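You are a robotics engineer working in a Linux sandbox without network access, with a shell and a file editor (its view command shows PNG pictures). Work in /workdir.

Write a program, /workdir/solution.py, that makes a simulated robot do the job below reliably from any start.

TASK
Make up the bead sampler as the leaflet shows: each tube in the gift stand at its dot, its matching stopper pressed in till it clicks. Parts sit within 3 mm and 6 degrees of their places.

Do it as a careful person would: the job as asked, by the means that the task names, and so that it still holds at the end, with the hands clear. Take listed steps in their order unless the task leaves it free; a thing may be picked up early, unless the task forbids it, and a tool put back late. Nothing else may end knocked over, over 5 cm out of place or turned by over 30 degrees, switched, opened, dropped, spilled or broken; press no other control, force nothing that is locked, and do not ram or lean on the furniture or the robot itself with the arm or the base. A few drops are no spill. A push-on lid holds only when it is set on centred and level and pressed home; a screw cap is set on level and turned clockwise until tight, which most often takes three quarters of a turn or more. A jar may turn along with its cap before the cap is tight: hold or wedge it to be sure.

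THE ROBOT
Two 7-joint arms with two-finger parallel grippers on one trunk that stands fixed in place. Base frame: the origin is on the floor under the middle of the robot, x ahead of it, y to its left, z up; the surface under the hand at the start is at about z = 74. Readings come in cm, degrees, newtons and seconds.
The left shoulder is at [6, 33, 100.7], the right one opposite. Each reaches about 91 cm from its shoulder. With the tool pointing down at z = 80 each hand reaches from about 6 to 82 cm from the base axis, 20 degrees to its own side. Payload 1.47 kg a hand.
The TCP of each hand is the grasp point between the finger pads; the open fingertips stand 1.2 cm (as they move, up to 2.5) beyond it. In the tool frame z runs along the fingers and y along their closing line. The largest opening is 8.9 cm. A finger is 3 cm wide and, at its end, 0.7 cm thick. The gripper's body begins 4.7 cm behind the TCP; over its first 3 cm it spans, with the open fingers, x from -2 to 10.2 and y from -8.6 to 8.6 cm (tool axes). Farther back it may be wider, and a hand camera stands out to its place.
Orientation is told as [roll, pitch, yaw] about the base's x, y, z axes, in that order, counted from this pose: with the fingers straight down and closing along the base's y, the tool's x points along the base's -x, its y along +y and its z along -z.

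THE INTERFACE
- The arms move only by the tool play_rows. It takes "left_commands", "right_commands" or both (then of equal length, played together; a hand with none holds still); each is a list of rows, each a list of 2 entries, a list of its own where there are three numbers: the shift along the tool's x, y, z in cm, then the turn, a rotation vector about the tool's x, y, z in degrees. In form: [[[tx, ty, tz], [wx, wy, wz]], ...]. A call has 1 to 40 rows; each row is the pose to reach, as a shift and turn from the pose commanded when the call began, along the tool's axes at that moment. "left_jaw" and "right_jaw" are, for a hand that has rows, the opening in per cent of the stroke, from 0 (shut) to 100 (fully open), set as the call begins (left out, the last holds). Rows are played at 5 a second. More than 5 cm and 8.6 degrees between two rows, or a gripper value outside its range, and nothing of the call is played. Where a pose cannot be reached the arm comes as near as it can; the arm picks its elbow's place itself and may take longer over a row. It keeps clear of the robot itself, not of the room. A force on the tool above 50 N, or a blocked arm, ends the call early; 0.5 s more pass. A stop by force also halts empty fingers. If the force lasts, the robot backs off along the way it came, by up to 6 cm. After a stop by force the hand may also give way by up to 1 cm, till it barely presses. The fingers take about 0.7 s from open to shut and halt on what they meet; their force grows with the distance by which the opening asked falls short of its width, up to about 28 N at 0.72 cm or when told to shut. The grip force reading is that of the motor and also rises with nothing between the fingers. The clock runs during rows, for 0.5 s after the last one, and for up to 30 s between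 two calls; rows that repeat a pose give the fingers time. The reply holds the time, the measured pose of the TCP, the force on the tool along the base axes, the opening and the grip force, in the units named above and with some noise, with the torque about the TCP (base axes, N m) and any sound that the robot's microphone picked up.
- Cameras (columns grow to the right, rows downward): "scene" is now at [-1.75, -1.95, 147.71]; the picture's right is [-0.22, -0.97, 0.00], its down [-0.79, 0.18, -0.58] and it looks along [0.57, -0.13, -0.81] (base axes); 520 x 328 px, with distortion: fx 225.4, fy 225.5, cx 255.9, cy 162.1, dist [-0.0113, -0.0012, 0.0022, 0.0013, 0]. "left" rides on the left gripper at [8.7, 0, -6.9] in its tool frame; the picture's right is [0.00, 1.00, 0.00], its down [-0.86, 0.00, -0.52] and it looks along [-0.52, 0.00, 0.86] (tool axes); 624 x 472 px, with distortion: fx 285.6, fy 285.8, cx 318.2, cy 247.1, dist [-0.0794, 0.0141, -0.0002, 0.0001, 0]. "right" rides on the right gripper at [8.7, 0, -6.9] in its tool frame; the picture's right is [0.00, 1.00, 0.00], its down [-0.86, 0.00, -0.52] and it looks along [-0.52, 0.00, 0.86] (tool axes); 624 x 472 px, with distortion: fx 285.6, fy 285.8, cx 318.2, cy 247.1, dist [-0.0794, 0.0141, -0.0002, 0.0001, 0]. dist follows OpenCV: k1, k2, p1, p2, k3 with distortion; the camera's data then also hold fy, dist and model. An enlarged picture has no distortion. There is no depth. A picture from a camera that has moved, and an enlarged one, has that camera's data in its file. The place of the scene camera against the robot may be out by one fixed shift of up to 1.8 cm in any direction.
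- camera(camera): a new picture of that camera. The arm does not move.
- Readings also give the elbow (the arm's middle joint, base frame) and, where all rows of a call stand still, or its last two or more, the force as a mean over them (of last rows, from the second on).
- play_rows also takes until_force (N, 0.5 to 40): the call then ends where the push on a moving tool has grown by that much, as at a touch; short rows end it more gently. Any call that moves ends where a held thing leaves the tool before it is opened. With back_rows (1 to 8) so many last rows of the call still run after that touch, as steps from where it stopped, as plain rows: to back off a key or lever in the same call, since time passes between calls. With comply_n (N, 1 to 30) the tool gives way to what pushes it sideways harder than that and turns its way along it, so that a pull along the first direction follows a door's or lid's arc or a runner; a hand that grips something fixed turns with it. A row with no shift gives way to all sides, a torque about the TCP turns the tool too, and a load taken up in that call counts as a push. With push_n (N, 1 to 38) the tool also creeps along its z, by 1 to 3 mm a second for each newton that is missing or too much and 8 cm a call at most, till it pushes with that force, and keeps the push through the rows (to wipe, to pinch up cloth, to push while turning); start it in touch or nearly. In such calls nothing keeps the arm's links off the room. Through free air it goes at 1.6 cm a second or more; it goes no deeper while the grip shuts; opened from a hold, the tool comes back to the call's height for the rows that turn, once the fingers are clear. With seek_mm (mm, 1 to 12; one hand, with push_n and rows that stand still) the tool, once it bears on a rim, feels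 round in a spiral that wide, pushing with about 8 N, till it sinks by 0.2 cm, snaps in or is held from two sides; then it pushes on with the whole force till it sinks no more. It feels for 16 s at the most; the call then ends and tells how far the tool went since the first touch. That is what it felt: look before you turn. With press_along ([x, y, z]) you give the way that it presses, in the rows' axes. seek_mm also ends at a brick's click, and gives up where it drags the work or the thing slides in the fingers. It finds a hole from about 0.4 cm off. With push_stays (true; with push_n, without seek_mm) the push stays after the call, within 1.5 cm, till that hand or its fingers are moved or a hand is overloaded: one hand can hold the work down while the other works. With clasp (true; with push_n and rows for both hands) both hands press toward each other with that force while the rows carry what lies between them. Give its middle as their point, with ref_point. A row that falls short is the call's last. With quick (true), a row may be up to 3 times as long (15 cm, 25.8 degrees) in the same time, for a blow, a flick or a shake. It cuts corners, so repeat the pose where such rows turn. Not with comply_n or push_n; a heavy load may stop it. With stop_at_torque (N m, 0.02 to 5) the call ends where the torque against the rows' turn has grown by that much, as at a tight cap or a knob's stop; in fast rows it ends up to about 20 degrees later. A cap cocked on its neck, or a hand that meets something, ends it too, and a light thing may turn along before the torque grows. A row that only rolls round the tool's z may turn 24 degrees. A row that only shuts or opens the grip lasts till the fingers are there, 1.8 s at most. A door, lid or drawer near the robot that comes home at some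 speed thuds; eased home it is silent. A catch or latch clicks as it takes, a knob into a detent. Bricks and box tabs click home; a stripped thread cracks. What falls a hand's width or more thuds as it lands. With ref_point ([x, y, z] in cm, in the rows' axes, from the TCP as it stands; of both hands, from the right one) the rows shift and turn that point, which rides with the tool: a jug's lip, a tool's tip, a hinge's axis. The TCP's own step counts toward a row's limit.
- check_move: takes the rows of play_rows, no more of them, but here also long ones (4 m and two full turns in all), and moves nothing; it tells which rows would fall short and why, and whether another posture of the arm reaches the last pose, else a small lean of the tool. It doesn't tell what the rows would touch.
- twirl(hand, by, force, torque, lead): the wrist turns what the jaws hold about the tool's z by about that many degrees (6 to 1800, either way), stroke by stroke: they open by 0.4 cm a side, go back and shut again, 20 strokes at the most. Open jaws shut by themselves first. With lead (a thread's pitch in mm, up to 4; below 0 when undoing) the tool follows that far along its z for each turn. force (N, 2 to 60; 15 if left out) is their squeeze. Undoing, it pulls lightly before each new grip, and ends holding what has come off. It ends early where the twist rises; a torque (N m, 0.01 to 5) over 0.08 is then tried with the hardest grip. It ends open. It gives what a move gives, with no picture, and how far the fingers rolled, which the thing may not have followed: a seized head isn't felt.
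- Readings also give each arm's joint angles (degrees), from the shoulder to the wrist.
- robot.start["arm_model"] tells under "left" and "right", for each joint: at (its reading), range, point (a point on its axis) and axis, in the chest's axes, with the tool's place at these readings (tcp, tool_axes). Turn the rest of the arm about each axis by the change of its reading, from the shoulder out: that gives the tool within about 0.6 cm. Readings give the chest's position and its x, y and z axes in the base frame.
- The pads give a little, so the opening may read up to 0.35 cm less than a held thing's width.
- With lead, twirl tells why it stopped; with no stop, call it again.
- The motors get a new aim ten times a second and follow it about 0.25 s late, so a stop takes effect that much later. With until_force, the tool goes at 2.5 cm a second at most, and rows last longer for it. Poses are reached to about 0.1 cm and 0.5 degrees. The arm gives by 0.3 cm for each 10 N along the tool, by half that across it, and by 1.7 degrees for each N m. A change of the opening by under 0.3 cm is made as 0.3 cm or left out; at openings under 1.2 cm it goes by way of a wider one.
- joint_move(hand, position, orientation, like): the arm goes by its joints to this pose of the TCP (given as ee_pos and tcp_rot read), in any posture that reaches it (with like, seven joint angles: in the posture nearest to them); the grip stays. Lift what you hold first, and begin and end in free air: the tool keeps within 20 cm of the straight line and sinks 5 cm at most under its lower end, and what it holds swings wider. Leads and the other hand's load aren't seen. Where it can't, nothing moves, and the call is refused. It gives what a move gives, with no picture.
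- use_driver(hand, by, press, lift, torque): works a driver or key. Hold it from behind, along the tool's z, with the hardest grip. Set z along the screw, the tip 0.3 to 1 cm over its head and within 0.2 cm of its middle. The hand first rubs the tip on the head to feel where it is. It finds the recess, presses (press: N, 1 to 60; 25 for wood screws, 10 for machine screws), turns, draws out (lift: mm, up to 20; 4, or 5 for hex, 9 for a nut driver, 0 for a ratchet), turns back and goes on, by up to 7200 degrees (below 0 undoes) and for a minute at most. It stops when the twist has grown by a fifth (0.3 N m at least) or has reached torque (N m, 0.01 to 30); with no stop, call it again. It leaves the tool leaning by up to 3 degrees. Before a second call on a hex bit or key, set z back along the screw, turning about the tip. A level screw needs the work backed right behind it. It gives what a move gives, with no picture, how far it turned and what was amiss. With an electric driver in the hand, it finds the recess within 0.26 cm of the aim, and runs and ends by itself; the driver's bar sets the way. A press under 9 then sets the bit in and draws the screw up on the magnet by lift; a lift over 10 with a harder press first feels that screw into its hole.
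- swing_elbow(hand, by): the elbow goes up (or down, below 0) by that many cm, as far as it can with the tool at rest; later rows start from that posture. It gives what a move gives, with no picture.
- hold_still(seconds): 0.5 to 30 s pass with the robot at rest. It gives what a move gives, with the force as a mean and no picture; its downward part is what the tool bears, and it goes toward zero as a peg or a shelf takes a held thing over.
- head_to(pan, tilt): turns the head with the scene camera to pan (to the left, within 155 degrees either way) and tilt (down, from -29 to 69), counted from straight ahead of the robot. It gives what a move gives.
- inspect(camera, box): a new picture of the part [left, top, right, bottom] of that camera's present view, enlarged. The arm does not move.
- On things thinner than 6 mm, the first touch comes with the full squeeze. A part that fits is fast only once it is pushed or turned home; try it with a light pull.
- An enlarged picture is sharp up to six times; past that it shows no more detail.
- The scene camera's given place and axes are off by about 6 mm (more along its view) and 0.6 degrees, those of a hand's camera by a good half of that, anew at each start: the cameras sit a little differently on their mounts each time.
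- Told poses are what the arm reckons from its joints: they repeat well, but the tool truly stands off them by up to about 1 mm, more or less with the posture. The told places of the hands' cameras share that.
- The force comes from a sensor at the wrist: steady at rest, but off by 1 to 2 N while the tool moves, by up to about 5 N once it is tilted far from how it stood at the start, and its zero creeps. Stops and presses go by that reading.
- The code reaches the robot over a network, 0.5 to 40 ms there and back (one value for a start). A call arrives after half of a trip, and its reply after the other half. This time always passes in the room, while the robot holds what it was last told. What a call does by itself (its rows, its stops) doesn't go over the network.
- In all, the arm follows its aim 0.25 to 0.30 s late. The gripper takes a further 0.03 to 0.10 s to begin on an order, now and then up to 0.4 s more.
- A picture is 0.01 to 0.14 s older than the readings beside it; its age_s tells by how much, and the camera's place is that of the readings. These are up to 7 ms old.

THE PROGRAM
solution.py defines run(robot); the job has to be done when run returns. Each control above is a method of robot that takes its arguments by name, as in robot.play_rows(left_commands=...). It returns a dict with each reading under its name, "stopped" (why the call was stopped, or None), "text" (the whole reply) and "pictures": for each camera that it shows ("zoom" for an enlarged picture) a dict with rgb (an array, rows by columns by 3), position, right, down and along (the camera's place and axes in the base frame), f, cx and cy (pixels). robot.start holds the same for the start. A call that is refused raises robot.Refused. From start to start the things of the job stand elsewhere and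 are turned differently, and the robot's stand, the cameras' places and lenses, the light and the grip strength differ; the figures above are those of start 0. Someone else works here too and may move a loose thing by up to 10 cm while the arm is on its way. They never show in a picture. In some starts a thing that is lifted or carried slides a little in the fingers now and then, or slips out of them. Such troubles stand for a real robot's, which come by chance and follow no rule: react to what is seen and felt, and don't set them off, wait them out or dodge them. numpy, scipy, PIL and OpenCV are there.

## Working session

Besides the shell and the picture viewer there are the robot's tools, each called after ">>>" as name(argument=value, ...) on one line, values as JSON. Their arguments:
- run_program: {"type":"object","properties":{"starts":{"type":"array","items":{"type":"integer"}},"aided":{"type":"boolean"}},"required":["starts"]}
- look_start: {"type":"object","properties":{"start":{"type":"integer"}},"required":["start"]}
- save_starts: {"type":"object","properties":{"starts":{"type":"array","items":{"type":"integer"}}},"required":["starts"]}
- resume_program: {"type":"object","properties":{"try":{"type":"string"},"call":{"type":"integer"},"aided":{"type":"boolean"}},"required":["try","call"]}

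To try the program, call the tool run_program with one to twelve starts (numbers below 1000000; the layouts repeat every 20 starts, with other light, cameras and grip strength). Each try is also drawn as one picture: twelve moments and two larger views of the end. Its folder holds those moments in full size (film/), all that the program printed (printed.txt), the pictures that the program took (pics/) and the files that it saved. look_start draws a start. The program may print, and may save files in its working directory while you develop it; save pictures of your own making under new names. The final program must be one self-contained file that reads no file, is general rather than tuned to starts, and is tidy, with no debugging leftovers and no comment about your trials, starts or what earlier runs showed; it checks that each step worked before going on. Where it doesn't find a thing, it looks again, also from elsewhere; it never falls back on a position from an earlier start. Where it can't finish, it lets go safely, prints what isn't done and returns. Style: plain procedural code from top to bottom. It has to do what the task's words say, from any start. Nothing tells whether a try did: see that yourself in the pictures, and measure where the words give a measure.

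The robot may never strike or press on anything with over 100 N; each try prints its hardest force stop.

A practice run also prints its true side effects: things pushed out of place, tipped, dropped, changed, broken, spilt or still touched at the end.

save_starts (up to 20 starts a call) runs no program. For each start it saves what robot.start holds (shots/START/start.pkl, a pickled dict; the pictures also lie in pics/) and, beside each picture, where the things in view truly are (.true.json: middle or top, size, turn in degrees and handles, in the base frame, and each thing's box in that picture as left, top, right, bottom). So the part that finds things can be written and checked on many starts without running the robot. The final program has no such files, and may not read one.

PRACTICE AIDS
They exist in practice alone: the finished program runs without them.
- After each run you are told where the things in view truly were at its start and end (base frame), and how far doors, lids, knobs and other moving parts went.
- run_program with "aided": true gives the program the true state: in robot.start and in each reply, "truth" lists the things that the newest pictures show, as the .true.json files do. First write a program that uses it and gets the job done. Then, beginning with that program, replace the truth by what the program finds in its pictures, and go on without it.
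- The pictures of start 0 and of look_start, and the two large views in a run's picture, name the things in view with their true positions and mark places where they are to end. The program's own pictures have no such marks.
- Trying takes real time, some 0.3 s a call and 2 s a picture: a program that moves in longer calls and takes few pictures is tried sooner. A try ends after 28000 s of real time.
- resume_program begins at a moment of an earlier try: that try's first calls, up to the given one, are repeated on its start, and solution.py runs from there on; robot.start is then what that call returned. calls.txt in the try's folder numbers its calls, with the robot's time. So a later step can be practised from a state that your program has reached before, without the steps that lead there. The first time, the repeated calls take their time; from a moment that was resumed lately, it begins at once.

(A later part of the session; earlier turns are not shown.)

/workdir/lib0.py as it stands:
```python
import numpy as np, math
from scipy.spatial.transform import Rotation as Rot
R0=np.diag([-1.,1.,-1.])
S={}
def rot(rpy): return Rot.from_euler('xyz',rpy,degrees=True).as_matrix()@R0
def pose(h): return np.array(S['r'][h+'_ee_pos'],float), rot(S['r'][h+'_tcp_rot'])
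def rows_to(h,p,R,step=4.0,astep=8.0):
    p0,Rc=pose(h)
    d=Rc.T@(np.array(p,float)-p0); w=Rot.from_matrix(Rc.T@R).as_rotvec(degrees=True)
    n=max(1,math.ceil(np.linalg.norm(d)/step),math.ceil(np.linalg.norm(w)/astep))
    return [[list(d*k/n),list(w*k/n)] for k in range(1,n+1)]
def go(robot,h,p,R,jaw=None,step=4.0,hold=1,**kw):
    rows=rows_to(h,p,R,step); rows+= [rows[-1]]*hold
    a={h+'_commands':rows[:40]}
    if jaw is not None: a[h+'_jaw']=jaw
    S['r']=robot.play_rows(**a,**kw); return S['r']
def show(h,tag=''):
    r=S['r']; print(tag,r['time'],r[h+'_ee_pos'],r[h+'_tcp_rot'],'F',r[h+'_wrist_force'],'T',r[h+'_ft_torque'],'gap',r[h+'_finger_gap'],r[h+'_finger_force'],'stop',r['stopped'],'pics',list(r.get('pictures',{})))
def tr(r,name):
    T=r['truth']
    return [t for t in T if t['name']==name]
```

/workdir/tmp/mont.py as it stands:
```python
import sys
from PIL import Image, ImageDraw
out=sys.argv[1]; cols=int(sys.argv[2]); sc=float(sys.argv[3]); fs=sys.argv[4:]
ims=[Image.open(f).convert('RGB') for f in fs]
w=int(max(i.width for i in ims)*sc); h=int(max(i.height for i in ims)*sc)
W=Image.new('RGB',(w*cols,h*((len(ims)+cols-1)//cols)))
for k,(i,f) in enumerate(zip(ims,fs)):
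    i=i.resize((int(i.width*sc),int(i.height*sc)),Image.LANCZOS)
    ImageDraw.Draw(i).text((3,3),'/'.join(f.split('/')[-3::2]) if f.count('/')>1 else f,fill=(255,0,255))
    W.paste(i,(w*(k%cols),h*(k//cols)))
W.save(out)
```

View /workdir/tmp/a.png

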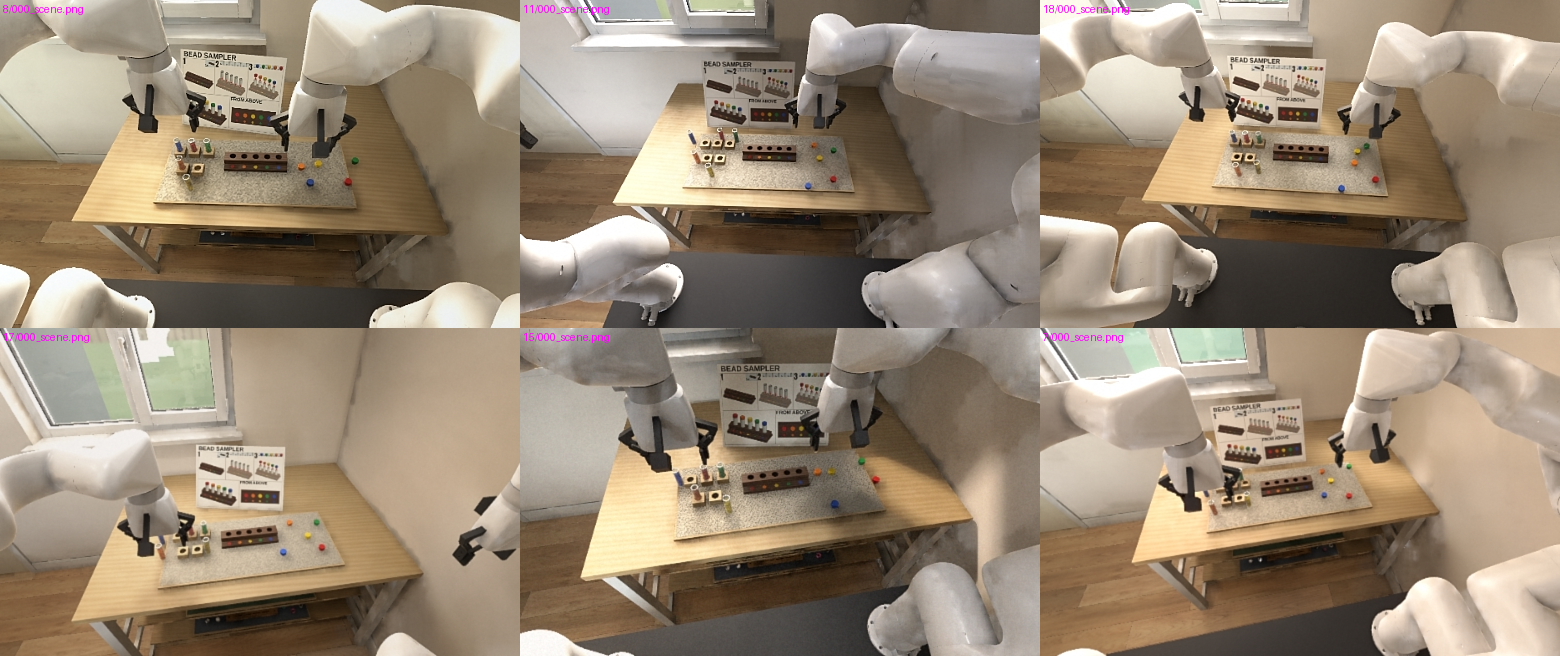

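```bash
cd /workdir; cat >> lib0.py <<'E'
def fk(h,q):
    m=S['model'][h]; R=np.eye(3); t=np.array([0,0,100.7]); pts=[];axs=[]
    for a,p,ax,v in zip(m['at'],m['point'],m['axis'],q):
        p=np.array(p); ax=np.array(ax)/np.linalg.norm(ax)
        pts.append(R@p+t); axs.append(R@ax)
        Q=Rot.from_rotvec(ax*np.radians(v-a)).as_matrix()
        t=t+R@(p-Q@p); R=R@Q
    return R@np.array(m['tcp'])+t, R@np.array(m['tool_axes']).T, np.array(pts), np.array(axs)
def ik(h,p,R,q0,j3=0.0):
    q=np.array(q0,float)
    for it in range(200):
        t,Rt,pts,axs=fk(h,q)
        e=np.r_[np.array(p)-t, 20*Rot.from_matrix(R@Rt.T).as_rotvec(), 5*np.radians(j3-q[2])]
        J=np.vstack([np.cross(axs,t-pts).T,20*axs.T,[0,0,5,0,0,0,0]])
        dq=np.degrees(np.linalg.solve(J.T@J+0.5*np.eye(7),J.T@e)); dq*=min(1,15/max(1e-9,abs(dq).max()))
        q+=dq
        if np.linalg.norm(e)<1e-3: break
    return q,np.linalg.norm(e)
def showq(h,tag=''):
    r=S['r']; print(tag,r['time'],r[h+'_ee_pos'],r[h+'_tcp_rot'],'q',r[h+'_joint angles'],'el',r[h+'_elbow'],r['stopped'] or '')
E
cat lib0.py > solution.py; cat >> solution.py <<'E'
def run(robot):
    S['r']=robot.start; S['model']=robot.start['arm_model']
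    h='right'; showq(h)
    go(robot,'left',[35,35,105],rot([0,0,60])); showq('left')
    go(robot,h,[42,-20,106],rot([0,0,-60])); showq(h)
    S['r']=robot.swing_elbow(hand=h,by=10); showq(h,'swing'); print(S['r']['text'][:200])
    q,e=ik(h,[45,-20,100],rot([0,0,-60]),S['r'][h+'_joint angles']); print(q,e)
    S['r']=robot.joint_move(hand=h,position=[45,-20,100],orientation=[0,0,-60],like=list(q)); showq(h,'jm')
    for p,y in [([45,-30,100],-60),([53,-41,90],-60),([53,-41,82],-90),([53,-41,95],-90),([58,-2,95],-90),([58,7,92],-90),([58,7,92],0),([58,-10,92],0),([50,-30,92],-30),([40,-35,92],-30),([40,-35,92],-120),([40,-35,92],-180),([40,-35,92],-250)]:
        go(robot,h,p,rot([0,0,y])); showq(h)
        if S['r']['stopped']: break
    h='left'
    for p,y in [([45,30,100],60),([55,30,92],90),([58,-2,95],90),([58,-10,92],0),([58,7,92],0),([50,30,92],30),([40,35,92],120),([40,35,92],180)]:
        go(robot,h,p,rot([0,0,y])); showq(h)
        if S['r']['stopped']: break
    r=robot.check_move(left_commands=[[[0,0,-5],[0,0,0]],[[60,0,-5],[0,0,0]]]); print(r)
E
```

```text
(no output)
```

>>> run_program(starts=[19], aided=true)

```text
start 19: the program ran to its end; ended at 52 s after 26 calls; force stops 0; side effects: none; picture: runs/005_start19/film.png
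truly, at the start (base frame, cm): red bead tube middle [61.5, 21.5, 79.2], turned -90.0 degrees; orange bead tube middle [52.5, 28.8, 78.9], turned -173.0 degrees; yellow bead tube middle [46.1, 14.0, 78.9], turned 126.0 degrees; green bead tube middle [61.5, 16.0, 79.2], turned -90.0 degrees; blue bead tube middle [60.5, 31.0, 78.9], turned -29.0 degrees; red stopper middle [53.5, -41.0, 75.0], turned 144.0 degrees; orange stopper middle [64.9, -14.4, 76.2], turned -53.0 degrees; yellow stopper middle [57.0, -25.0, 76.2], turned -90.0 degrees; green stopper middle [59.8, -31.4, 76.2], turned 52.0 degrees; blue stopper middle [51.7, -23.0, 76.2], turned 12.0 degrees; walnut gift stand middle [57.5, -2.0, 77.0], turned -90.0 degrees; cream project board middle [55.0, -2.0, 75.8], turned -90.0 degrees
truly, at the end (base frame, cm): red bead tube middle [61.5, 21.5, 79.2], turned -90.0 degrees; orange bead tube middle [52.5, 28.8, 78.9], turned -173.0 degrees; yellow bead tube middle [46.1, 14.0, 78.9], turned 126.0 degrees; green bead tube middle [61.5, 16.0, 79.2], turned -90.0 degrees; blue bead tube middle [60.5, 31.0, 78.9], turned -29.0 degrees; red stopper middle [53.5, -41.0, 75.0], turned 144.0 degrees; orange stopper middle [64.9, -14.4, 76.2], turned -53.0 degrees; yellow stopper middle [57.0, -25.0, 76.2], turned -90.0 degrees; green stopper middle [59.8, -31.4, 76.2], turned 52.0 degrees; blue stopper middle [51.7, -23.0, 76.2], turned 12.0 degrees; walnut gift stand middle [57.5, -2.0, 77.0], turned -90.0 degrees; cream project board middle [55.0, -2.0, 75.8], turned -90.0 degrees
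 [26.08, 18.6, 117.2] 
 44.6 [57.97, 7.03, 91.91] [0.0, 0.1, 0.1] q [18.6, 23.8, 9.6, 93.7, -4.3, 62.8, -150.6] el [21.39, 26.9, 125.41] 
 47.0 [49.99, 30.02, 92.03] [-0.2, 0.0, 29.8] q [4.4, -2.4, -0.6, 127.7, 0.1, 54.6, -146.4] el [10.01, 32.72, 130.21] 
 50.1 [40.0, 34.94, 92.04] [-0.2, 0.0, 120.1] q [-6.2, -22.2, 2.8, 146.8, 1.2, 55.2, -64.1] el [-0.09, 32.1, 129.79] 
 52.5 [40.04, 35.01, 92.02] [-0.1, 0.0, -179.8] q [-15.3, -22.4, 11.4, 146.6, 5.2, 55.5, -7.5] el [0.11, 30.29, 129.69] 
{'stopped': None, 'text': 'left hand would fall short: row 2 (row 2: the arm is stretched; short by 25.1 cm and 0.0 degrees; no clear posture reaches the last pose from here)', 'left hand would fall short': 'row 2 (row 2: the arm is stretched; short by 25.1 cm and 0.0 degrees; no clear posture reaches the last pose from here)', 'truth': [{'name': 'red bead tube', 'centre': [61.5, 21.5, 79.2], 'size': [2.2, 2.2, 7.5], 'yaw': -90.0, 'tilt': 0, 'foot_top_z': [75.5, 83.0]}, {'name': 'orange bead tube', 'centre': [52.5, 28.8, 78.9], 'size': [2.2, 2.2, 7.5], 'yaw': -173.0, 'tilt': 0, 'foot_top_z': [75.2, 82.7]}, {'name': 'yellow bead tube', 'centre': [46.1, 14.0, 78.9], 'size': [2.2, 2.2, 7.5], 'yaw': 126.0, 'tilt': 0, 'foot_top_z': [75.2, 82.7]}, {'name': 'green bead tube', 'centre': [61.5, 16.0, 79.2], 'size': [2.2, 2.2, 7.5], 'yaw': -90.0, 'tilt': 0, 'foot_top_z': [75.5, 83.0]}, {'name': 'blue bead tube', 'centre': [60.5, 31.0, 78.9], 'size': [2.2, 2.2, 7.5], 'yaw': -29.0, 'tilt': 0, 'foot_top_z': [75.2, 82.7]}, {'name': 'red stopper', 'centre': [53.5, -41.0, 75.0], 'size': [2.4, 2.4, 2.1], 'yaw': 144.0, 'tilt': 180, 'foot_top_z': [74.0, 76.1]}, {'name': 'orange stopper', 'centre': [64.9, -14.4, 76.2], 'size': [2.4, 2.4, 2.1], 'yaw': -53.0, 'tilt': 0, 'foot_top_z': [75.2, 77.3]}, {'name':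 'yellow stopper', 'centre': [57.0, -25.0, 76.2], 'size': [2.4, 2.4, 2.1], 'yaw': -90.0, 'tilt': 0, 'foot_top_z': [75.2, 77.3]}, {'name': 'green stopper', 'centre': [59.8, -31.4, 76.2], 'size': [2.4, 2.4, 2.1], 'yaw': 52.0, 'tilt': 0, 'foot_top_z': [75.2, 77.3]}, {'name': 'blue stopper', 'centre': [51.7, -23.0, 76.2], 'size': [2.4, 2.4, 2.1], 'yaw': 12.0, 'tilt': 0, 'foot_top_z': [75.2, 77.3]}, {'name': 'walnut gift stand', 'centre': [57.5, -2.0, 77.0], 'size': [23.0, 7.8, 3.6], 'yaw': -90.0, 'tilt': 0, 'foot_top_z': [75.2, 78.8]}, {'name': 'cream project board', 'centre': [55.0, -2.0, 75.8], 'size': [68.0, 30.0, 3.6], 'yaw': -90.0, 'tilt': 0, 'foot_top_z': [74.0, 77.6]}], 'pictures': {}}
```

```bash
cd /workdir; cat $(ls -d runs/* | tail -1)/printed.txt | cut -c1-600
```

```text
 0.0 [41.84, -19.87, 106.68] [0.0, -0.1, 0.0] q [80.8, -31.0, -46.7, 118.7, -22.2, 84.1, -139.0] el [7.89, -45.51, 127.69] 
 2.4 [35.03, 35.03, 104.96] [-0.1, 0.1, 59.9] q [17.6, -39.0, -15.6, 135.8, -9.7, 82.3, -113.4] el [-7.42, 38.7, 126.61] 
 4.7 [42.0, -20.01, 105.94] [-0.1, 0.0, -60.1] q [67.4, -25.1, -38.4, 120.1, -15.6, 80.5, -85.6] el [5.7, -42.3, 128.99] 
swing 5.8 [41.98, -20.01, 105.95] [-0.1, -0.1, -60.0] q [57.5, -22.4, -31.0, 120.3, -11.6, 79.5, -89.3] el [4.49, -40.39, 129.48] 
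time: 5.8
left_ee_pos: [35.04, 35.0, 104.97]
left_tcp_rot: [-0.1, 0.1, 59.8]
left_wrist_force: [0.2, 0.0, 0.1]
left_ft_torque: [-0.01, 0.03, 0.0]
left_finger_gap: 8.87
left_finger_force: 0.1
left_join
[ 1.84342803e+01 -1.23137720e+01 -2.60056927e-05  1.24517048e+02
 -1.42035440e-03  6.77997994e+01 -1.01567554e+02] 5.187863358240978e-05
jm 7.2 [45.04, -20.03, 100.03] [-0.1, -0.1, -60.0] q [18.6, -12.3, -0.2, 124.4, -0.1, 67.9, -101.5] el [5.01, -33.4, 130.4] 
 8.6 [44.97, -30.03, 99.91] [0.1, 0.1, -60.0] q [13.5, -16.5, -8.3, 128.4, -2.4, 67.9, -113.5] el [2.89, -34.5, 130.29] 
 10.4 [52.96, -40.93, 89.98] [0.0, 0.0, -60.0] q [7.2, 6.0, -17.2, 121.7, 2.3, 52.6, -131.3] el [14.22, -33.52, 129.3] 
 11.9 [53.05, -40.97, 82.04] [-0.2, 0.1, -89.8] q [8.2, 14.6, -18.1, 125.7, 7.0, 40.8, -104.9] el [18.3, -32.89, 127.79] 
 13.5 [52.94, -41.05, 95.02] [0.2, 0.2, -90.3] q [8.6, 2.2, -18.7, 117.4, 1.0, 60.4, -100.2] el [12.31, -33.82, 129.8] 
 16.2 [57.84, -1.9, 94.81] [0.0, -0.4, -89.9] q [32.8, 27.5, -2.3, 83.1, 0.8, 69.7, -59.6] el [21.4, -23.3, 124.29] 
 17.6 [58.05, 6.93, 91.94] [-0.1, 0.1, -90.1] q [37.6, 40.5, -0.2, 67.0, 0.2, 72.5, -52.6] el [24.29, -19.0, 119.59] 
 20.8 [57.99, 7.01, 92.05] [0.0, -0.1, 0.0] q [27.3, 41.3, 16.6, 67.1, -11.5, 73.0, -136.7] el [25.9, -21.11, 119.4] 
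 22.5 [58.03, -10.03, 91.95] [0.0, -0.1, -0.1] q [11.7, 21.7, 14.2, 97.3, -6.0, 61.6, -152.1] el [21.01, -28.6, 126.02] 
 24.5 [50.08, -30.01, 92.07] [0.1, 0.1, -29.6] q [-1.0, -2.2, 4.8, 127.4, 0.3, 54.8, -146.8] el [10.1, -32.6, 130.22] 
 25.8 [39.98, -34.93, 92.0] [0.1, 0.0, -30.1] q [-3.5, -22.0, 0.2, 146.8, 0.2, 55.3, -153.3] el [-0.1, -32.6, 129.79] 
 29.0 [40.04, -35.01, 92.04] [-0.2, -0.2, -120.0] q [-16.3, -22.2, 12.4, 146.3, 5.5, 55.9, -67.9] el [0.21, -30.08, 129.79] 
 31.4 [39.98, -35.03, 92.0] [0.1, 0.0, 179.7] q [-27.3, -23.9, 22.8, 146.6, 10.9, 56.1, -12.1] el [0.29, -27.81, 129.4] 
 33.9 [40.01, -35.01, 92.01] [-0.2, -0.1, 110.3] q [-38.4, -26.3, 33.1, 146.3, 16.9, 57.2, 52.3] el [0.68, -25.09, 128.9] 
 35.5 [45.0, 30.0, 99.97] [0.0, -0.1, 60.2] q [22.2, -17.0, -15.9, 128.3, -5.0, 68.1, -111.0] el [3.09, 35.7, 130.19] 
 37.0 [54.97, 30.05, 91.99] [0.1, -0.1, 90.0] q [19.8, 7.1, -16.9, 116.8, 2.3, 56.6, -88.3] el [14.6, 31.49, 129.21] 
 39.7 [57.98, -2.03, 95.04] [0.1, -0.1, 89.9] q [38.2, 32.5, -6.0, 75.0, 3.3, 72.7, -58.0] el [22.19, 21.01, 122.6] 
 42.9 [58.06, -10.0, 92.09] [-0.2, -0.2, 0.0] q [33.3, 46.3, 11.6, 57.9, -8.6, 76.2, -136.7] el [26.08, 18.6, 117.2] 
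 44.6 [57.97, 7.03, 91.91] [0.0, 0.1, 0.1] q [18.6, 23.8, 9.6, 93.7, -4.3, 62.8, -150.6] el [21.39, 26.9, 125.41] 
 47.0 [49.99, 30.02, 92.03] [-0.2, 0.0, 29.8] q [4.4, -2.4, -0.6, 127.7, 0.1, 54.6, -146.4] el [10.01, 32.72, 130.21] 
 50.1 [40.0, 34.94, 92.04] [-0.2, 0.0, 120.1] q [-6.2, -22.2, 2.8, 146.8, 1.2, 55.2, -64.1] el [-0.09, 32.1, 129.79] 
 52.5 [40.04, 35.01, 92.02] [-0.1, 0.0, -179.8] q [-15.3, -22.4, 11.4, 146.6, 5.2, 55.5, -7.5] el [0.11, 30.29, 129.69] 
{'stopped': None, 'text': 'left hand would fall short: row 2 (row 2: the arm is stretched; short by 25.1 cm and 0.0 degrees; no clear posture reaches the last pose from here)', 'left hand would fall short': 'row 2 (row 2: the arm is stretched; short by 25.1 cm and 0.0 degrees; no clear posture reaches the last pose from here)', 'truth': [{'name': 'red bead tube', 'centre': [61.5, 21.5, 79.2], 'size': [2.2, 2.2, 7.5], 'yaw': -90.0, 'tilt': 0, 'foot_top_z': [75.5, 83.0]}, {'name': 'orange bead tube', 'centre': [52.5, 28.8, 78.9], 'size': [2.2, 2.2, 7.5], 'yaw': -173.0, 'tilt': 0, 'foot_top_z': [
```

```bash
cd /workdir; cat >> lib0.py <<'E'
def eul(R): return list(Rot.from_matrix(R@R0.T).as_euler('xyz',degrees=True))
def ori(yaw,tilt=0):
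    return rot([0,0,yaw])@Rot.from_euler('y',tilt,degrees=True).as_matrix()
def jm(robot,h,p,R,j3=0):
    q,e=ik(h,p,R,S['r'][h+'_joint angles'],j3)
    S['r']=robot.joint_move(hand=h,position=list(map(float,p)),orientation=eul(R),like=list(q)); return S['r']
def jaw(robot,h,v,n=3):
    S['r']=robot.play_rows(**{h+'_commands':[[[0,0,0],[0,0,0]]]*n,h+'_jaw':v}); return S['r']
E
cat lib0.py > solution.py; cat >> solution.py <<'E'
def run(robot):
    S['r']=robot.start; S['model']=robot.start['arm_model']
    jm(robot,'left',[42,32,104],ori(90)); showq('left')
    jm(robot,'right',[42,-15,100],ori(-90)); showq('right')
    print(ori(90),ori(90,-59))
    jm(robot,'left',[42,28,97],ori(90,-59)); showq('left')
    go(robot,'right',[42,-2,100],ori(0)); showq('right')
    for j in (100,40,25,0):
        jaw(robot,'right',j); show('right')
        robot.inspect(camera='left',box=[190,130,450,330])
    go(robot,'right',[42,-2,100],ori(-90)); showq('right')
    for j in (100,40,25,0):
        jaw(robot,'right',j); show('right')
        robot.inspect(camera='left',box=[190,130,450,330])
        robot.camera(camera='right')
    robot.camera(camera='left')
    for j in (0,25,40,100):
        go(robot,'right',[44,-8,78.5],ori(-90),jaw=j); show('right')
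        go(robot,'right',[44,-8,75.5],ori(-90),step=0.1,until_force=3); show('right','touch')
        print(S['r']['text'].split('\n')[0])
        go(robot,'right',[44,-8,80],ori(-90))
    print('.\n'*400)
E
```

```text
(no output)
```

>>> run_program(starts=[1])

```text
start 1: the program ran to its end; ended at 45 s after 38 calls; force stops 0; side effects: none; picture: runs/006_start1/film.png
truly, at the start (base frame, cm): red bead tube middle [61.5, 21.5, 79.2], turned -90.0 degrees; orange bead tube middle [47.1, 26.8, 78.9], turned 61.0 degrees; yellow bead tube middle [50.9, 13.3, 78.9], turned 42.0 degrees; green bead tube middle [61.5, 16.0, 79.2], turned -90.0 degrees; blue bead tube middle [61.5, 27.0, 79.2], turned -90.0 degrees; red stopper middle [51.0, -27.3, 76.2], turned -46.0 degrees; orange stopper middle [63.7, -20.8, 76.2], turned 59.0 degrees; yellow stopper middle [57.0, -25.0, 76.2], turned -90.0 degrees; green stopper middle [61.4, -27.3, 76.2], turned -54.0 degrees; blue stopper middle [43.1, -15.4, 76.2], turned 112.0 degrees; walnut gift stand middle [57.5, -2.0, 77.0], turned -90.0 degrees; cream project board middle [55.0, -2.0, 75.8], turned -90.0 degrees
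truly, at the end (base frame, cm): orange bead tube middle [47.1, 26.8, 78.9], turned 61.0 degrees; yellow bead tube middle [50.9, 13.3, 78.9], turned 42.0 degrees; green bead tube middle [61.5, 16.0, 79.2], turned -90.0 degrees; red stopper middle [51.0, -27.3, 76.2], turned -46.0 degrees; orange stopper middle [63.7, -20.8, 76.2], turned 59.0 degrees; yellow stopper middle [57.0, -25.0, 76.2], turned -90.0 degrees; blue stopper middle [43.1, -15.4, 76.2], turned 112.0 degrees; cream project board middle [55.0, -2.0, 75.8], turned -90.0 degrees; walnut gift stand middle [57.5, -2.0, 77.0], turned -90.0 degrees; leaflet middle [86.2, -9.1, 87.3], turned -84.0 degrees
.0, -0.1, 0.1] T [0.02, 0.0, 0.01] gap 0.0 19.9 stop None pics []
 24.3 [44.0, -8.03, 78.5] [0.0, 0.3, -89.9] F [-0.1, 0.0, 0.1] T [0.0, -0.02, 0.0] gap 0.0 19.9 stop None pics []
touch 27.1 [44.04, -7.99, 77.63] [0.0, 0.2, -89.8] F [-0.3, -0.2, 0.5] T [0.0, 0.0, 0.0] gap 0.0 21.7 stop stopped in row 11 (right hand): the force on the tool changed by as much as was asked; the commanded pose now lies on the row's line, as far along as the tool got pics []
time: 27.1
 29.0 [44.02, -8.03, 78.53] [-0.2, 0.1, -89.8] F [-0.2, 0.1, 0.0] T [-0.02, -0.04, 0.01] gap 2.19 0.1 stop None pics []
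touch 31.4 [44.06, -8.02, 77.7] [-0.2, 0.1, -89.8] F [0.0, 0.1, 0.4] T [-0.02, 0.01, 0.01] gap 2.19 0.2 stop stopped in row 10 (right hand): the force on the tool changed by as much as was asked; the commanded pose now lies on the row's line, as far along as the tool got pics []
time: 31.4
 33.3 [44.04, -7.97, 78.48] [-0.2, -0.4, -89.8] F [0.0, 0.0, -0.1] T [0.0, 0.0, 0.0] gap 3.6 0.0 stop None pics []
touch 36.0 [43.98, -8.02, 77.64] [-0.2, -0.4, -89.8] F [-0.1, 0.0, 0.4] T [0.01, -0.01, 0.0] gap 3.6 0.1 stop stopped in row 11 (right hand): the force on the tool changed by as much as was asked; the commanded pose now lies on the row's line, as far along as the tool got pics []
time: 36.0
 38.4 [43.96, -8.04, 78.46] [-0.3, 0.0, -90.0] F [-0.1, 0.0, 0.0] T [0.0, -0.02, 0.01] gap 8.87 0.1 stop None pics []
touch 44.1 [44.04, -8.02, 76.35] [0.6, 0.1, -90.1] F [-1.1, 0.1, 1.2] T [-0.03, -0.07, -0.01] gap 8.87 0.0 stop stopped in row 26 (right hand): the force on the tool changed by as much as was asked; the commanded pose now lies on the row's line, as far along as the tool got pics []
time: 44.1
.
.
.
.
.
.
.
.
.
.
.
.
.
.
.
.
.
.
.
.
.
.
.
.
.
.
.
.
.
.
.
.
.
.
.
.
.
.
.
.
.
.
.
.
.
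.
.
.
.
.
.
.
.
.
.
.
.
.
.
.
.
.
.
.
.
.
.
.
.
.
.
.
.
.
.
.
.
.
.
.
.
.
.
.
.
.
.
.
.
.
.
.
.
.
.
.
.
.
.
.
.
.
.
.
.
.
.
.
.
.
.
.
.
.
.
.
.
.
.
.
.
.
.
.
.
.
.
.
.
.
.
.
.
.
.
.
.
.
.
.
.
.
.
.
.
.
.
.
.
.
.
.
.
.
.
.
.
.
.
.
.
.
.
.
.
.
.
.
.
.
.
.
.
.
.
.
.
.
.
.
.
.
.
.
.
.
.
.
.
.
.
.
.
.
.
.
.
.
.
.
.
.
.
.
.
.
.
.
.
.
.
.
.
.
.
.
.
.
.
.
.
.
.
.
.
.
.
.
.
.
.
.
.
.
.
.
.
.
.
.
.
.
.
.
.
.
.
.
.
.
.
.
.
.
.
.
.
.
.
.
.
.
.
.
.
.
.
.
.
.
.
.
.
.
.
.
.
.
.
.
.
.
.
.
.
.
.
.
.
.
.
.
.
.
.
.
.
.
.
.
.
.
.
.
.
.
.
.
.
.
.
.
.
.
.
.
.
.
.
.
.
.
.
.
.
.
.
.
.
.
.
.
.
.
.
.
.
.
.
.
.
.
.
.
.
.
.
.
.
.
.
.
.
.
.
.
.
.
.
.
.
.
.
.
.
.
.
.
.
.
.
.
.
.
.
.
.
.
.
.
.
.
.
.
.
.
.
.
.
.
.
.
.
.
.
.
.
.
.
.
```

```bash
cd /workdir; d=$(ls -d runs/* | tail -1); grep -v '^\.$' $d/printed.txt | cut -c1-300; ls $d/pics/*.png
```

```text
 2.1 [42.0, 32.01, 103.95] [0.1, 0.1, 90.1] q [1.6, -23.1, 0.0, 127.5, 0.0, 75.6, -88.3] el [-0.6, 33.2, 129.7] 
 4.3 [42.04, -15.0, 99.97] [0.1, -0.1, -90.2] q [27.1, -14.0, -0.5, 126.1, -0.2, 67.8, -63.0] el [4.29, -33.9, 130.38] 
[[-2.22044605e-16 -1.00000000e+00  0.00000000e+00]
 [-1.00000000e+00  2.22044605e-16  0.00000000e+00]
 [ 0.00000000e+00  0.00000000e+00 -1.00000000e+00]] [[-1.14361426e-16 -1.00000000e+00  1.90329375e-16]
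 [-5.15038075e-01  2.22044605e-16  8.57167301e-01]
 [-8.57167301e-01  0.00000000e+00 -5.15038075e-01]]
 6.0 [42.03, 27.95, 96.98] [0.0, -59.1, 90.0] q [30.1, 3.7, 6.6, 124.2, -44.0, 95.4, -39.2] el [11.8, 28.91, 129.6] 
 8.7 [41.92, -4.21, 100.0] [-0.1, 0.0, -15.7] q [36.7, -2.9, 2.0, 114.6, 0.1, 68.3, -125.6] el [8.9, -30.6, 130.2] 
 9.8 [41.92, -4.24, 100.0] [-0.1, 0.0, -15.8] F [0.0, 0.0, 0.0] T [-0.01, -0.01, 0.0] gap 8.87 0.0 stop None pics []
 11.4 [41.92, -4.24, 100.0] [-0.1, 0.0, -15.8] F [-0.1, -0.1, -0.1] T [0.01, -0.02, 0.0] gap 3.52 0.0 stop None pics []
 12.8 [41.92, -4.24, 100.0] [-0.1, 0.0, -15.8] F [-0.1, 0.0, 0.0] T [0.0, -0.02, 0.0] gap 2.19 0.1 stop None pics []
 14.1 [41.92, -4.24, 100.0] [-0.1, 0.0, -15.8] F [-0.1, -0.1, 0.1] T [0.01, -0.03, 0.01] gap 0.0 21.9 stop None pics []
 15.7 [41.98, -3.21, 100.01] [-0.1, 0.0, -49.7] q [36.1, -1.5, 3.4, 113.1, 0.1, 68.5, -90.7] el [9.39, -30.1, 130.1] 
 17.4 [41.99, -3.23, 100.01] [-0.1, 0.0, -49.7] F [-0.1, 0.0, 0.1] T [0.0, -0.02, 0.0] gap 8.87 0.0 stop None pics []
 19.0 [41.99, -3.23, 100.01] [-0.1, 0.0, -49.7] F [0.0, -0.1, 0.1] T [0.02, 0.0, 0.01] gap 3.52 0.0 stop None pics []
 20.4 [41.99, -3.23, 100.01] [-0.1, 0.0, -49.7] F [0.1, -0.1, 0.2] T [0.02, 0.0, 0.01] gap 2.24 0.0 stop None pics []
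 22.3 [41.99, -3.23, 100.01] [-0.1, 0.0, -49.7] F [0.0, -0.1, 0.1] T [0.02, 0.0, 0.01] gap 0.0 19.9 stop None pics []
 24.3 [44.0, -8.03, 78.5] [0.0, 0.3, -89.9] F [-0.1, 0.0, 0.1] T [0.0, -0.02, 0.0] gap 0.0 19.9 stop None pics []
touch 27.1 [44.04, -7.99, 77.63] [0.0, 0.2, -89.8] F [-0.3, -0.2, 0.5] T [0.0, 0.0, 0.0] gap 0.0 21.7 stop stopped in row 11 (right hand): the force on the tool changed by as much as was asked; the commanded pose now lies on the row's line, as far along as the tool got pics []
time: 27.1
 29.0 [44.02, -8.03, 78.53] [-0.2, 0.1, -89.8] F [-0.2, 0.1, 0.0] T [-0.02, -0.04, 0.01] gap 2.19 0.1 stop None pics []
touch 31.4 [44.06, -8.02, 77.7] [-0.2, 0.1, -89.8] F [0.0, 0.1, 0.4] T [-0.02, 0.01, 0.01] gap 2.19 0.2 stop stopped in row 10 (right hand): the force on the tool changed by as much as was asked; the commanded pose now lies on the row's line, as far along as the tool got pics []
time: 31.4
 33.3 [44.04, -7.97, 78.48] [-0.2, -0.4, -89.8] F [0.0, 0.0, -0.1] T [0.0, 0.0, 0.0] gap 3.6 0.0 stop None pics []
touch 36.0 [43.98, -8.02, 77.64] [-0.2, -0.4, -89.8] F [-0.1, 0.0, 0.4] T [0.01, -0.01, 0.0] gap 3.6 0.1 stop stopped in row 11 (right hand): the force on the tool changed by as much as was asked; the commanded pose now lies on the row's line, as far along as the tool got pics []
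time: 36.0
 38.4 [43.96, -8.04, 78.46] [-0.3, 0.0, -90.0] F [-0.1, 0.0, 0.0] T [0.0, -0.02, 0.01] gap 8.87 0.1 stop None pics []
touch 44.1 [44.04, -8.02, 76.35] [0.6, 0.1, -90.1] F [-1.1, 0.1, 1.2] T [-0.03, -0.07, -0.01] gap 8.87 0.0 stop stopped in row 26 (right hand): the force on the tool changed by as much as was asked; the commanded pose now lies on the row's line, as far along as the tool got pics []
time: 44.1

runs/006_start1/pics/000_left.png
runs/006_start1/pics/000_right.png
runs/006_start1/pics/000_scene.png
runs/006_start1/pics/007_zoom.png
runs/006_start1/pics/010_zoom.png
runs/006_start1/pics/012_zoom.png
runs/006_start1/pics/014_zoom.png
runs/006_start1/pics/018_zoom.png
runs/006_start1/pics/019_right.png
runs/006_start1/pics/021_zoom.png
runs/006_start1/pics/022_right.png
runs/006_start1/pics/024_zoom.png
runs/006_start1/pics/025_right.png
runs/006_start1/pics/027_zoom.png
runs/006_start1/pics/028_right.png
runs/006_start1/pics/029_left.png
```

```bash
cd /workdir/runs/006_start1/pics; python3 ../../../tmp/mont.py ../../../tmp/a.png 3 0.9 007_zoom.png 010_zoom.png 014_zoom.png 021_zoom.png 029_left.png 025_right.png
```

```text
(no output)
```

View /workdir/tmp/a.png

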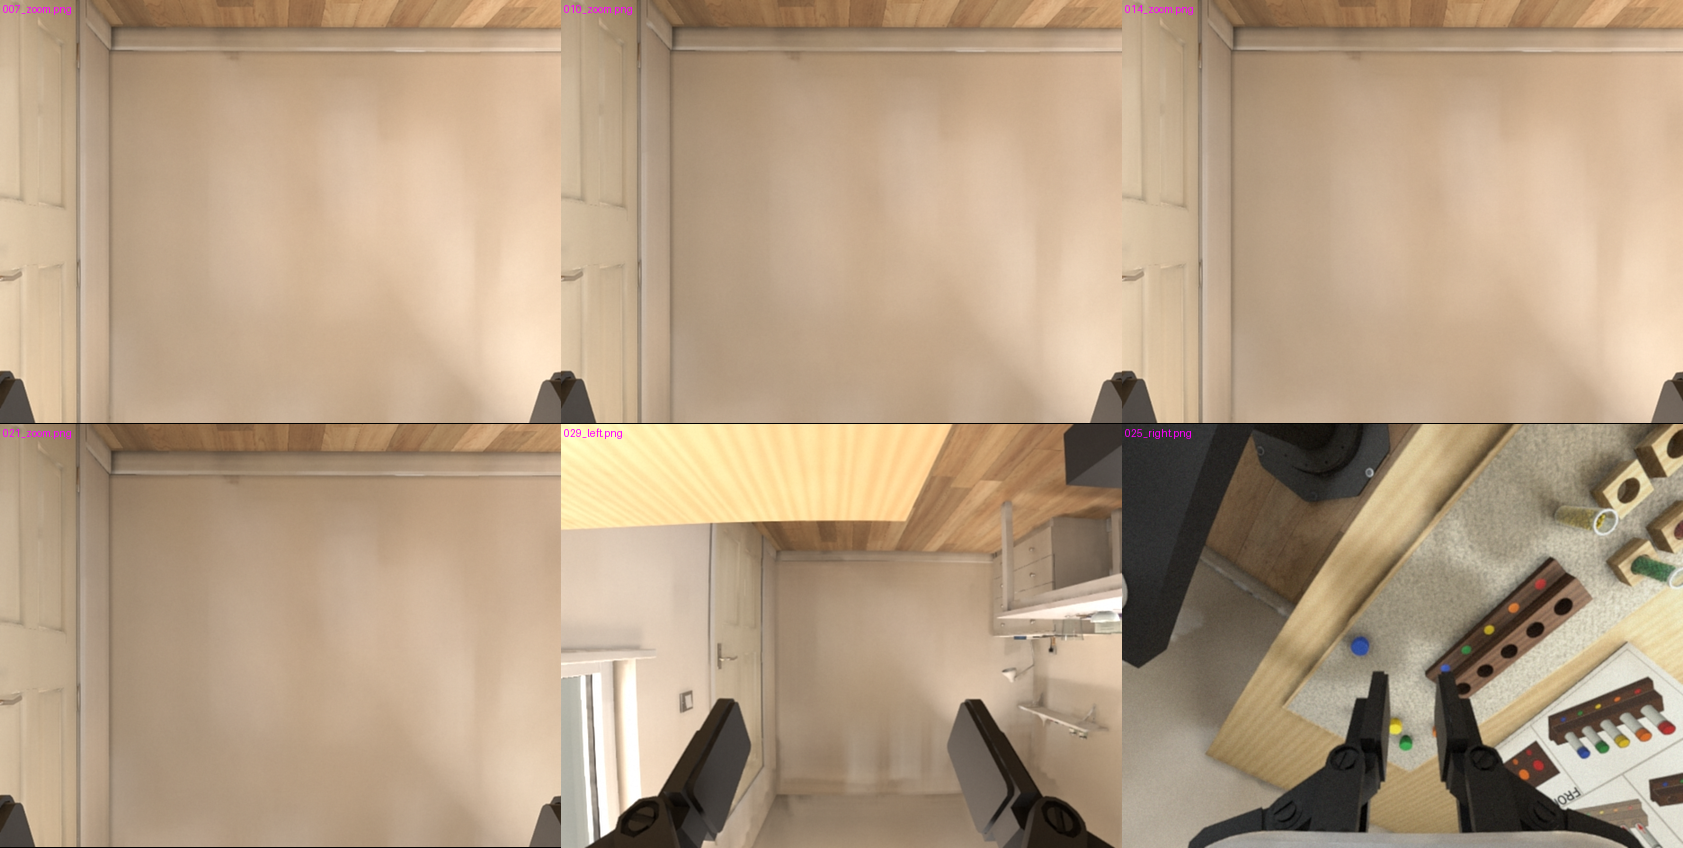

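```bash
cd /workdir; sed -i "s/'pics',list(r.get('pictures',{})))/[l for l in r['text'].split(chr(10)) if 'sound' in l or 'heard' in l or 'click' in l])/; s/'stop',r\['stopped'\],/'stop',(r['stopped'] or '')[:70],/" lib0.py
cat lib0.py > solution.py; cat >> solution.py <<'E'
def T(name):
    for t in S['r'].get('truth',[]):
        if t['name']==name: return {k:v for k,v in t.items() if k in('centre','tilt','foot_top_z')}
def run(robot):
    S['r']=robot.start; S['model']=robot.start['arm_model']
    jm(robot,'left',[42,32,104],ori(90)); showq('left')
    jm(robot,'right',[42,-15,100],ori(-90)); showq('right')
    jm(robot,'left',[42,32,104],ori(200)); showq('left')
    jm(robot,'left',[42,28,101],ori(270,-59)); showq('left')
    go(robot,'right',[42,-2,100],ori(0)); showq('right')
    for j in (100,40,0):
        jaw(robot,'right',j)
        robot.inspect(camera='left',box=[190,170,450,370])
    go(robot,'right',[42,-2,100],ori(-90)); showq('right')
    for j in (100,40,0):
        jaw(robot,'right',j)
        robot.inspect(camera='left',box=[190,170,450,370])
    robot.camera(camera='left')
    go(robot,'right',[42,-30,100],ori(-60),jaw=45)
    jm(robot,'left',[42,32,104],ori(200))
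    h='left'; R=ori(90)
    jm(robot,h,[50,20,100],R)
    go(robot,h,[61.5,21.5,90],R,jaw=45); robot.camera(camera=h)
    go(robot,h,[61.5,21.5,82.5],R); show(h)
    jaw(robot,h,0,5); show(h,'grip'); robot.camera(camera=h)
    go(robot,h,[61.5,21.5,91.5],R); show(h,'lift'); robot.camera(camera=h); print(T('red bead tube'))
    go(robot,h,[57.9,6.5,91.5],R); 
    go(robot,h,[57.9,6.5,86.6],R); robot.camera(camera=h);robot.inspect(camera=h,box=[240,200,400,360]); print(T('red bead tube'))
    go(robot,h,[57.9,6.5,81.5],R,step=0.2,until_force=4); show(h,'ins'); print(T('red bead tube'))
    S['r']=robot.camera(camera=h); print(T('red bead tube'))
    S['r']=robot.hold_still(seconds=0.5); print(S['r']['text'][:0])
    jaw(robot,h,45,5); show(h,'open'); print(T('red bead tube'))
    go(robot,h,[57.9,6.5,92],R); print(robot.camera(camera=h)['truth'][0])
    go(robot,h,[42,35,100],R)
    h='right'; R=ori(-60)
    go(robot,h,[51,-27.3,85],R);  robot.camera(camera=h)
    go(robot,h,[51,-27.3,78.6],R); show(h)
    jaw(robot,h,0,5); show(h,'grip'); robot.camera(camera=h)
    go(robot,h,[51,-27.3,91],R); robot.inspect(camera=h,box=[240,240,400,400])
    R=ori(-90)
    go(robot,h,[57.9,6.5,91],R);
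    go(robot,h,[57.9,6.5,87],R); r=robot.inspect(camera=h,box=[240,240,400,400]); print([t for t in r['truth'] if 'red' in t['name']])
    go(robot,h,[57.9,6.5,84.5],R,step=0.1,until_force=3); show(h,'touch'); r=robot.inspect(camera=h,box=[240,240,400,400]); print([t for t in r['truth'] if 'red' in t['name']])
    for f in (5,10,15,20,25,30):
        S['r']=robot.play_rows(right_commands=[[[0,0,0],[0,0,0]]]*8,push_n=f); show(h,'push%d'%f)
    print(S['r']['text'])
    r=robot.inspect(camera=h,box=[240,240,400,400]); print([t for t in r['truth'] if 'red' in t['name']])
    jaw(robot,h,45,5)
    go(robot,h,[57.9,6.5,92],R); r=robot.inspect(camera=h,box=[240,160,400,320]); print([t for t in r['truth'] if 'red' in t['name']])
E
```

```text
(no output)
```

>>> run_program(starts=[1], aided=true)

```text
start 1: the program ran to its end; ended at 81 s after 62 calls; force stops 0; side effects: none; picture: runs/007_start1/film.png
truly, at the start (base frame, cm): red bead tube middle [61.5, 21.5, 79.2], turned -90.0 degrees; orange bead tube middle [47.1, 26.8, 78.9], turned 61.0 degrees; yellow bead tube middle [50.9, 13.3, 78.9], turned 42.0 degrees; green bead tube middle [61.5, 16.0, 79.2], turned -90.0 degrees; blue bead tube middle [61.5, 27.0, 79.2], turned -90.0 degrees; red stopper middle [51.0, -27.3, 76.2], turned -46.0 degrees; orange stopper middle [63.7, -20.8, 76.2], turned 59.0 degrees; yellow stopper middle [57.0, -25.0, 76.2], turned -90.0 degrees; green stopper middle [61.4, -27.3, 76.2], turned -54.0 degrees; blue stopper middle [43.1, -15.4, 76.2], turned 112.0 degrees; walnut gift stand middle [57.5, -2.0, 77.0], turned -90.0 degrees; cream project board middle [55.0, -2.0, 75.8], turned -90.0 degrees
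truly, at the end (base frame, cm): red bead tube middle [57.9, 6.5, 79.7], turned -91.0 degrees; orange bead tube middle [47.1, 26.8, 78.9], turned 61.0 degrees; yellow bead tube middle [50.9, 13.3, 78.9], turned 42.0 degrees; green bead tube middle [61.5, 16.0, 79.2], turned -90.0 degrees; blue bead tube middle [61.5, 27.0, 79.2], turned -90.0 degrees; red stopper middle [57.9, 6.5, 83.7], turned -79.0 degrees; orange stopper middle [63.7, -20.8, 76.2], turned 59.0 degrees; yellow stopper middle [57.0, -25.0, 76.2], turned -90.0 degrees; green stopper middle [61.4, -27.3, 76.2], turned -54.0 degrees; blue stopper middle [43.1, -15.4, 76.2], turned 112.0 degrees; walnut gift stand middle [57.5, -1.8, 77.0], turned -90.0 degrees; cream project board middle [55.0, -2.0, 75.8], turned -90.0 degrees; leaflet middle [86.2, -9.1, 87.3], turned -84.0 degrees
F [-0.1, -0.1, 0.8] T [0.0, -0.01, 0.0] gap 2.4 28.0 stop stopped in row 13 (right hand): the force on the tool changed by as mu []
[{'name': 'red bead tube', 'centre': [58.0, 6.5, 79.7], 'size': [2.2, 2.2, 7.5], 'yaw': -90.0, 'tilt': 0, 'foot_top_z': [76.0, 83.5]}, {'name': 'red stopper', 'centre': [58.0, 6.5, 83.8], 'size': [2.4, 2.4, 2.1], 'yaw': -77.0, 'tilt': 1, 'foot_top_z': [82.7, 84.8]}]
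push5 66.3 [57.95, 6.54, 86.12] [0.0, -0.1, -90.2] F [-0.2, -0.5, 4.9] T [-0.01, -0.02, 0.0] gap 2.4 28.1 stop  []
push10 68.5 [58.05, 6.59, 86.11] [0.1, 0.1, -90.2] F [-1.1, -0.7, 9.8] T [-0.04, 0.03, 0.0] gap 2.4 28.0 stop  []
push15 70.6 [58.07, 6.64, 86.08] [0.2, 0.4, -90.2] F [-2.9, -2.7, 16.1] T [-0.09, 0.1, 0.01] gap 2.4 28.7 stop  []
push20 72.8 [58.12, 6.69, 85.96] [0.2, 0.5, -90.2] F [-4.0, -3.0, 20.1] T [-0.07, 0.22, 0.01] gap 2.4 28.1 stop  ['heard: snap']
push25 74.9 [58.18, 6.76, 85.95] [0.4, 0.8, -90.2] F [-4.5, -3.5, 24.5] T [-0.06, 0.23, 0.01] gap 2.4 28.2 stop  []
push30 77.0 [58.2, 6.89, 85.27] [0.3, 0.9, -90.1] F [-5.1, -3.1, 25.7] T [-0.07, 0.3, 0.01] gap 2.4 28.1 stop  []
time: 77.0
left_ee_pos: [41.87, 34.91, 99.98]
left_tcp_rot: [-0.1, -0.1, 90.2]
left_wrist_force: [-0.1, 0.0, 0.0]
left_mean force: [0.02, 0.02, -0.02]
left_ft_torque: [0.02, -0.01, 0.0]
left_finger_gap: 4.0
left_finger_force: 0.1
left_joint angles: [7.3, -22.9, -9.0, 133.7, -3.8, 68.8, -89.4]
left_elbow: [-0.51, 34.7, 129.7]
right_ee_pos: [58.2, 6.89, 85.27]
right_tcp_rot: [0.3, 0.9, -90.1]
right_wrist_force: [-5.1, -3.1, 25.7]
right_mean force: [-5.14, -3.32, 26.97]
right_ft_torque: [-0.07, 0.3, 0.01]
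right_finger_gap: 2.4
right_finger_force: 28.1
right_joint angles: [43.8, 43.3, -9.7, 74.2, 8.1, 62.4, -56.9]
right_elbow: [23.92, -17.1, 118.51]
right joints allow a turn about the tool's z of: [250.0, -130.0]
chest position: [-0.06, -0.02, 100.69]
chest axes: [[1.0, 0.0, 0.0006], [0.0, 1.0, 0.0001], [-0.0006, -0.0001, 1.0]]
head pan, tilt: [5.6, 53.1]
[{'name': 'red bead tube', 'centre': [58.1, 6.7, 79.8], 'size': [2.2, 2.2, 7.5], 'yaw': -91.0, 'tilt': 3, 'foot_top_z': [75.9, 83.6]}, {'name': 'red stopper', 'centre': [58.2, 6.9, 83.7], 'size': [2.4, 2.4, 2.1], 'yaw': -78.0, 'tilt': 3, 'foot_top_z': [82.5, 84.8]}]
[{'name': 'red bead tube', 'centre': [57.9, 6.5, 79.7], 'size': [2.2, 2.2, 7.5], 'yaw': -91.0, 'tilt': 0, 'foot_top_z': [76.0, 83.5]}, {'name': 'red stopper', 'centre': [57.9, 6.5, 83.7], 'size': [2.4, 2.4, 2.1], 'yaw': -79.0, 'tilt': 0, 'foot_top_z': [82.6, 84.7]}]
```

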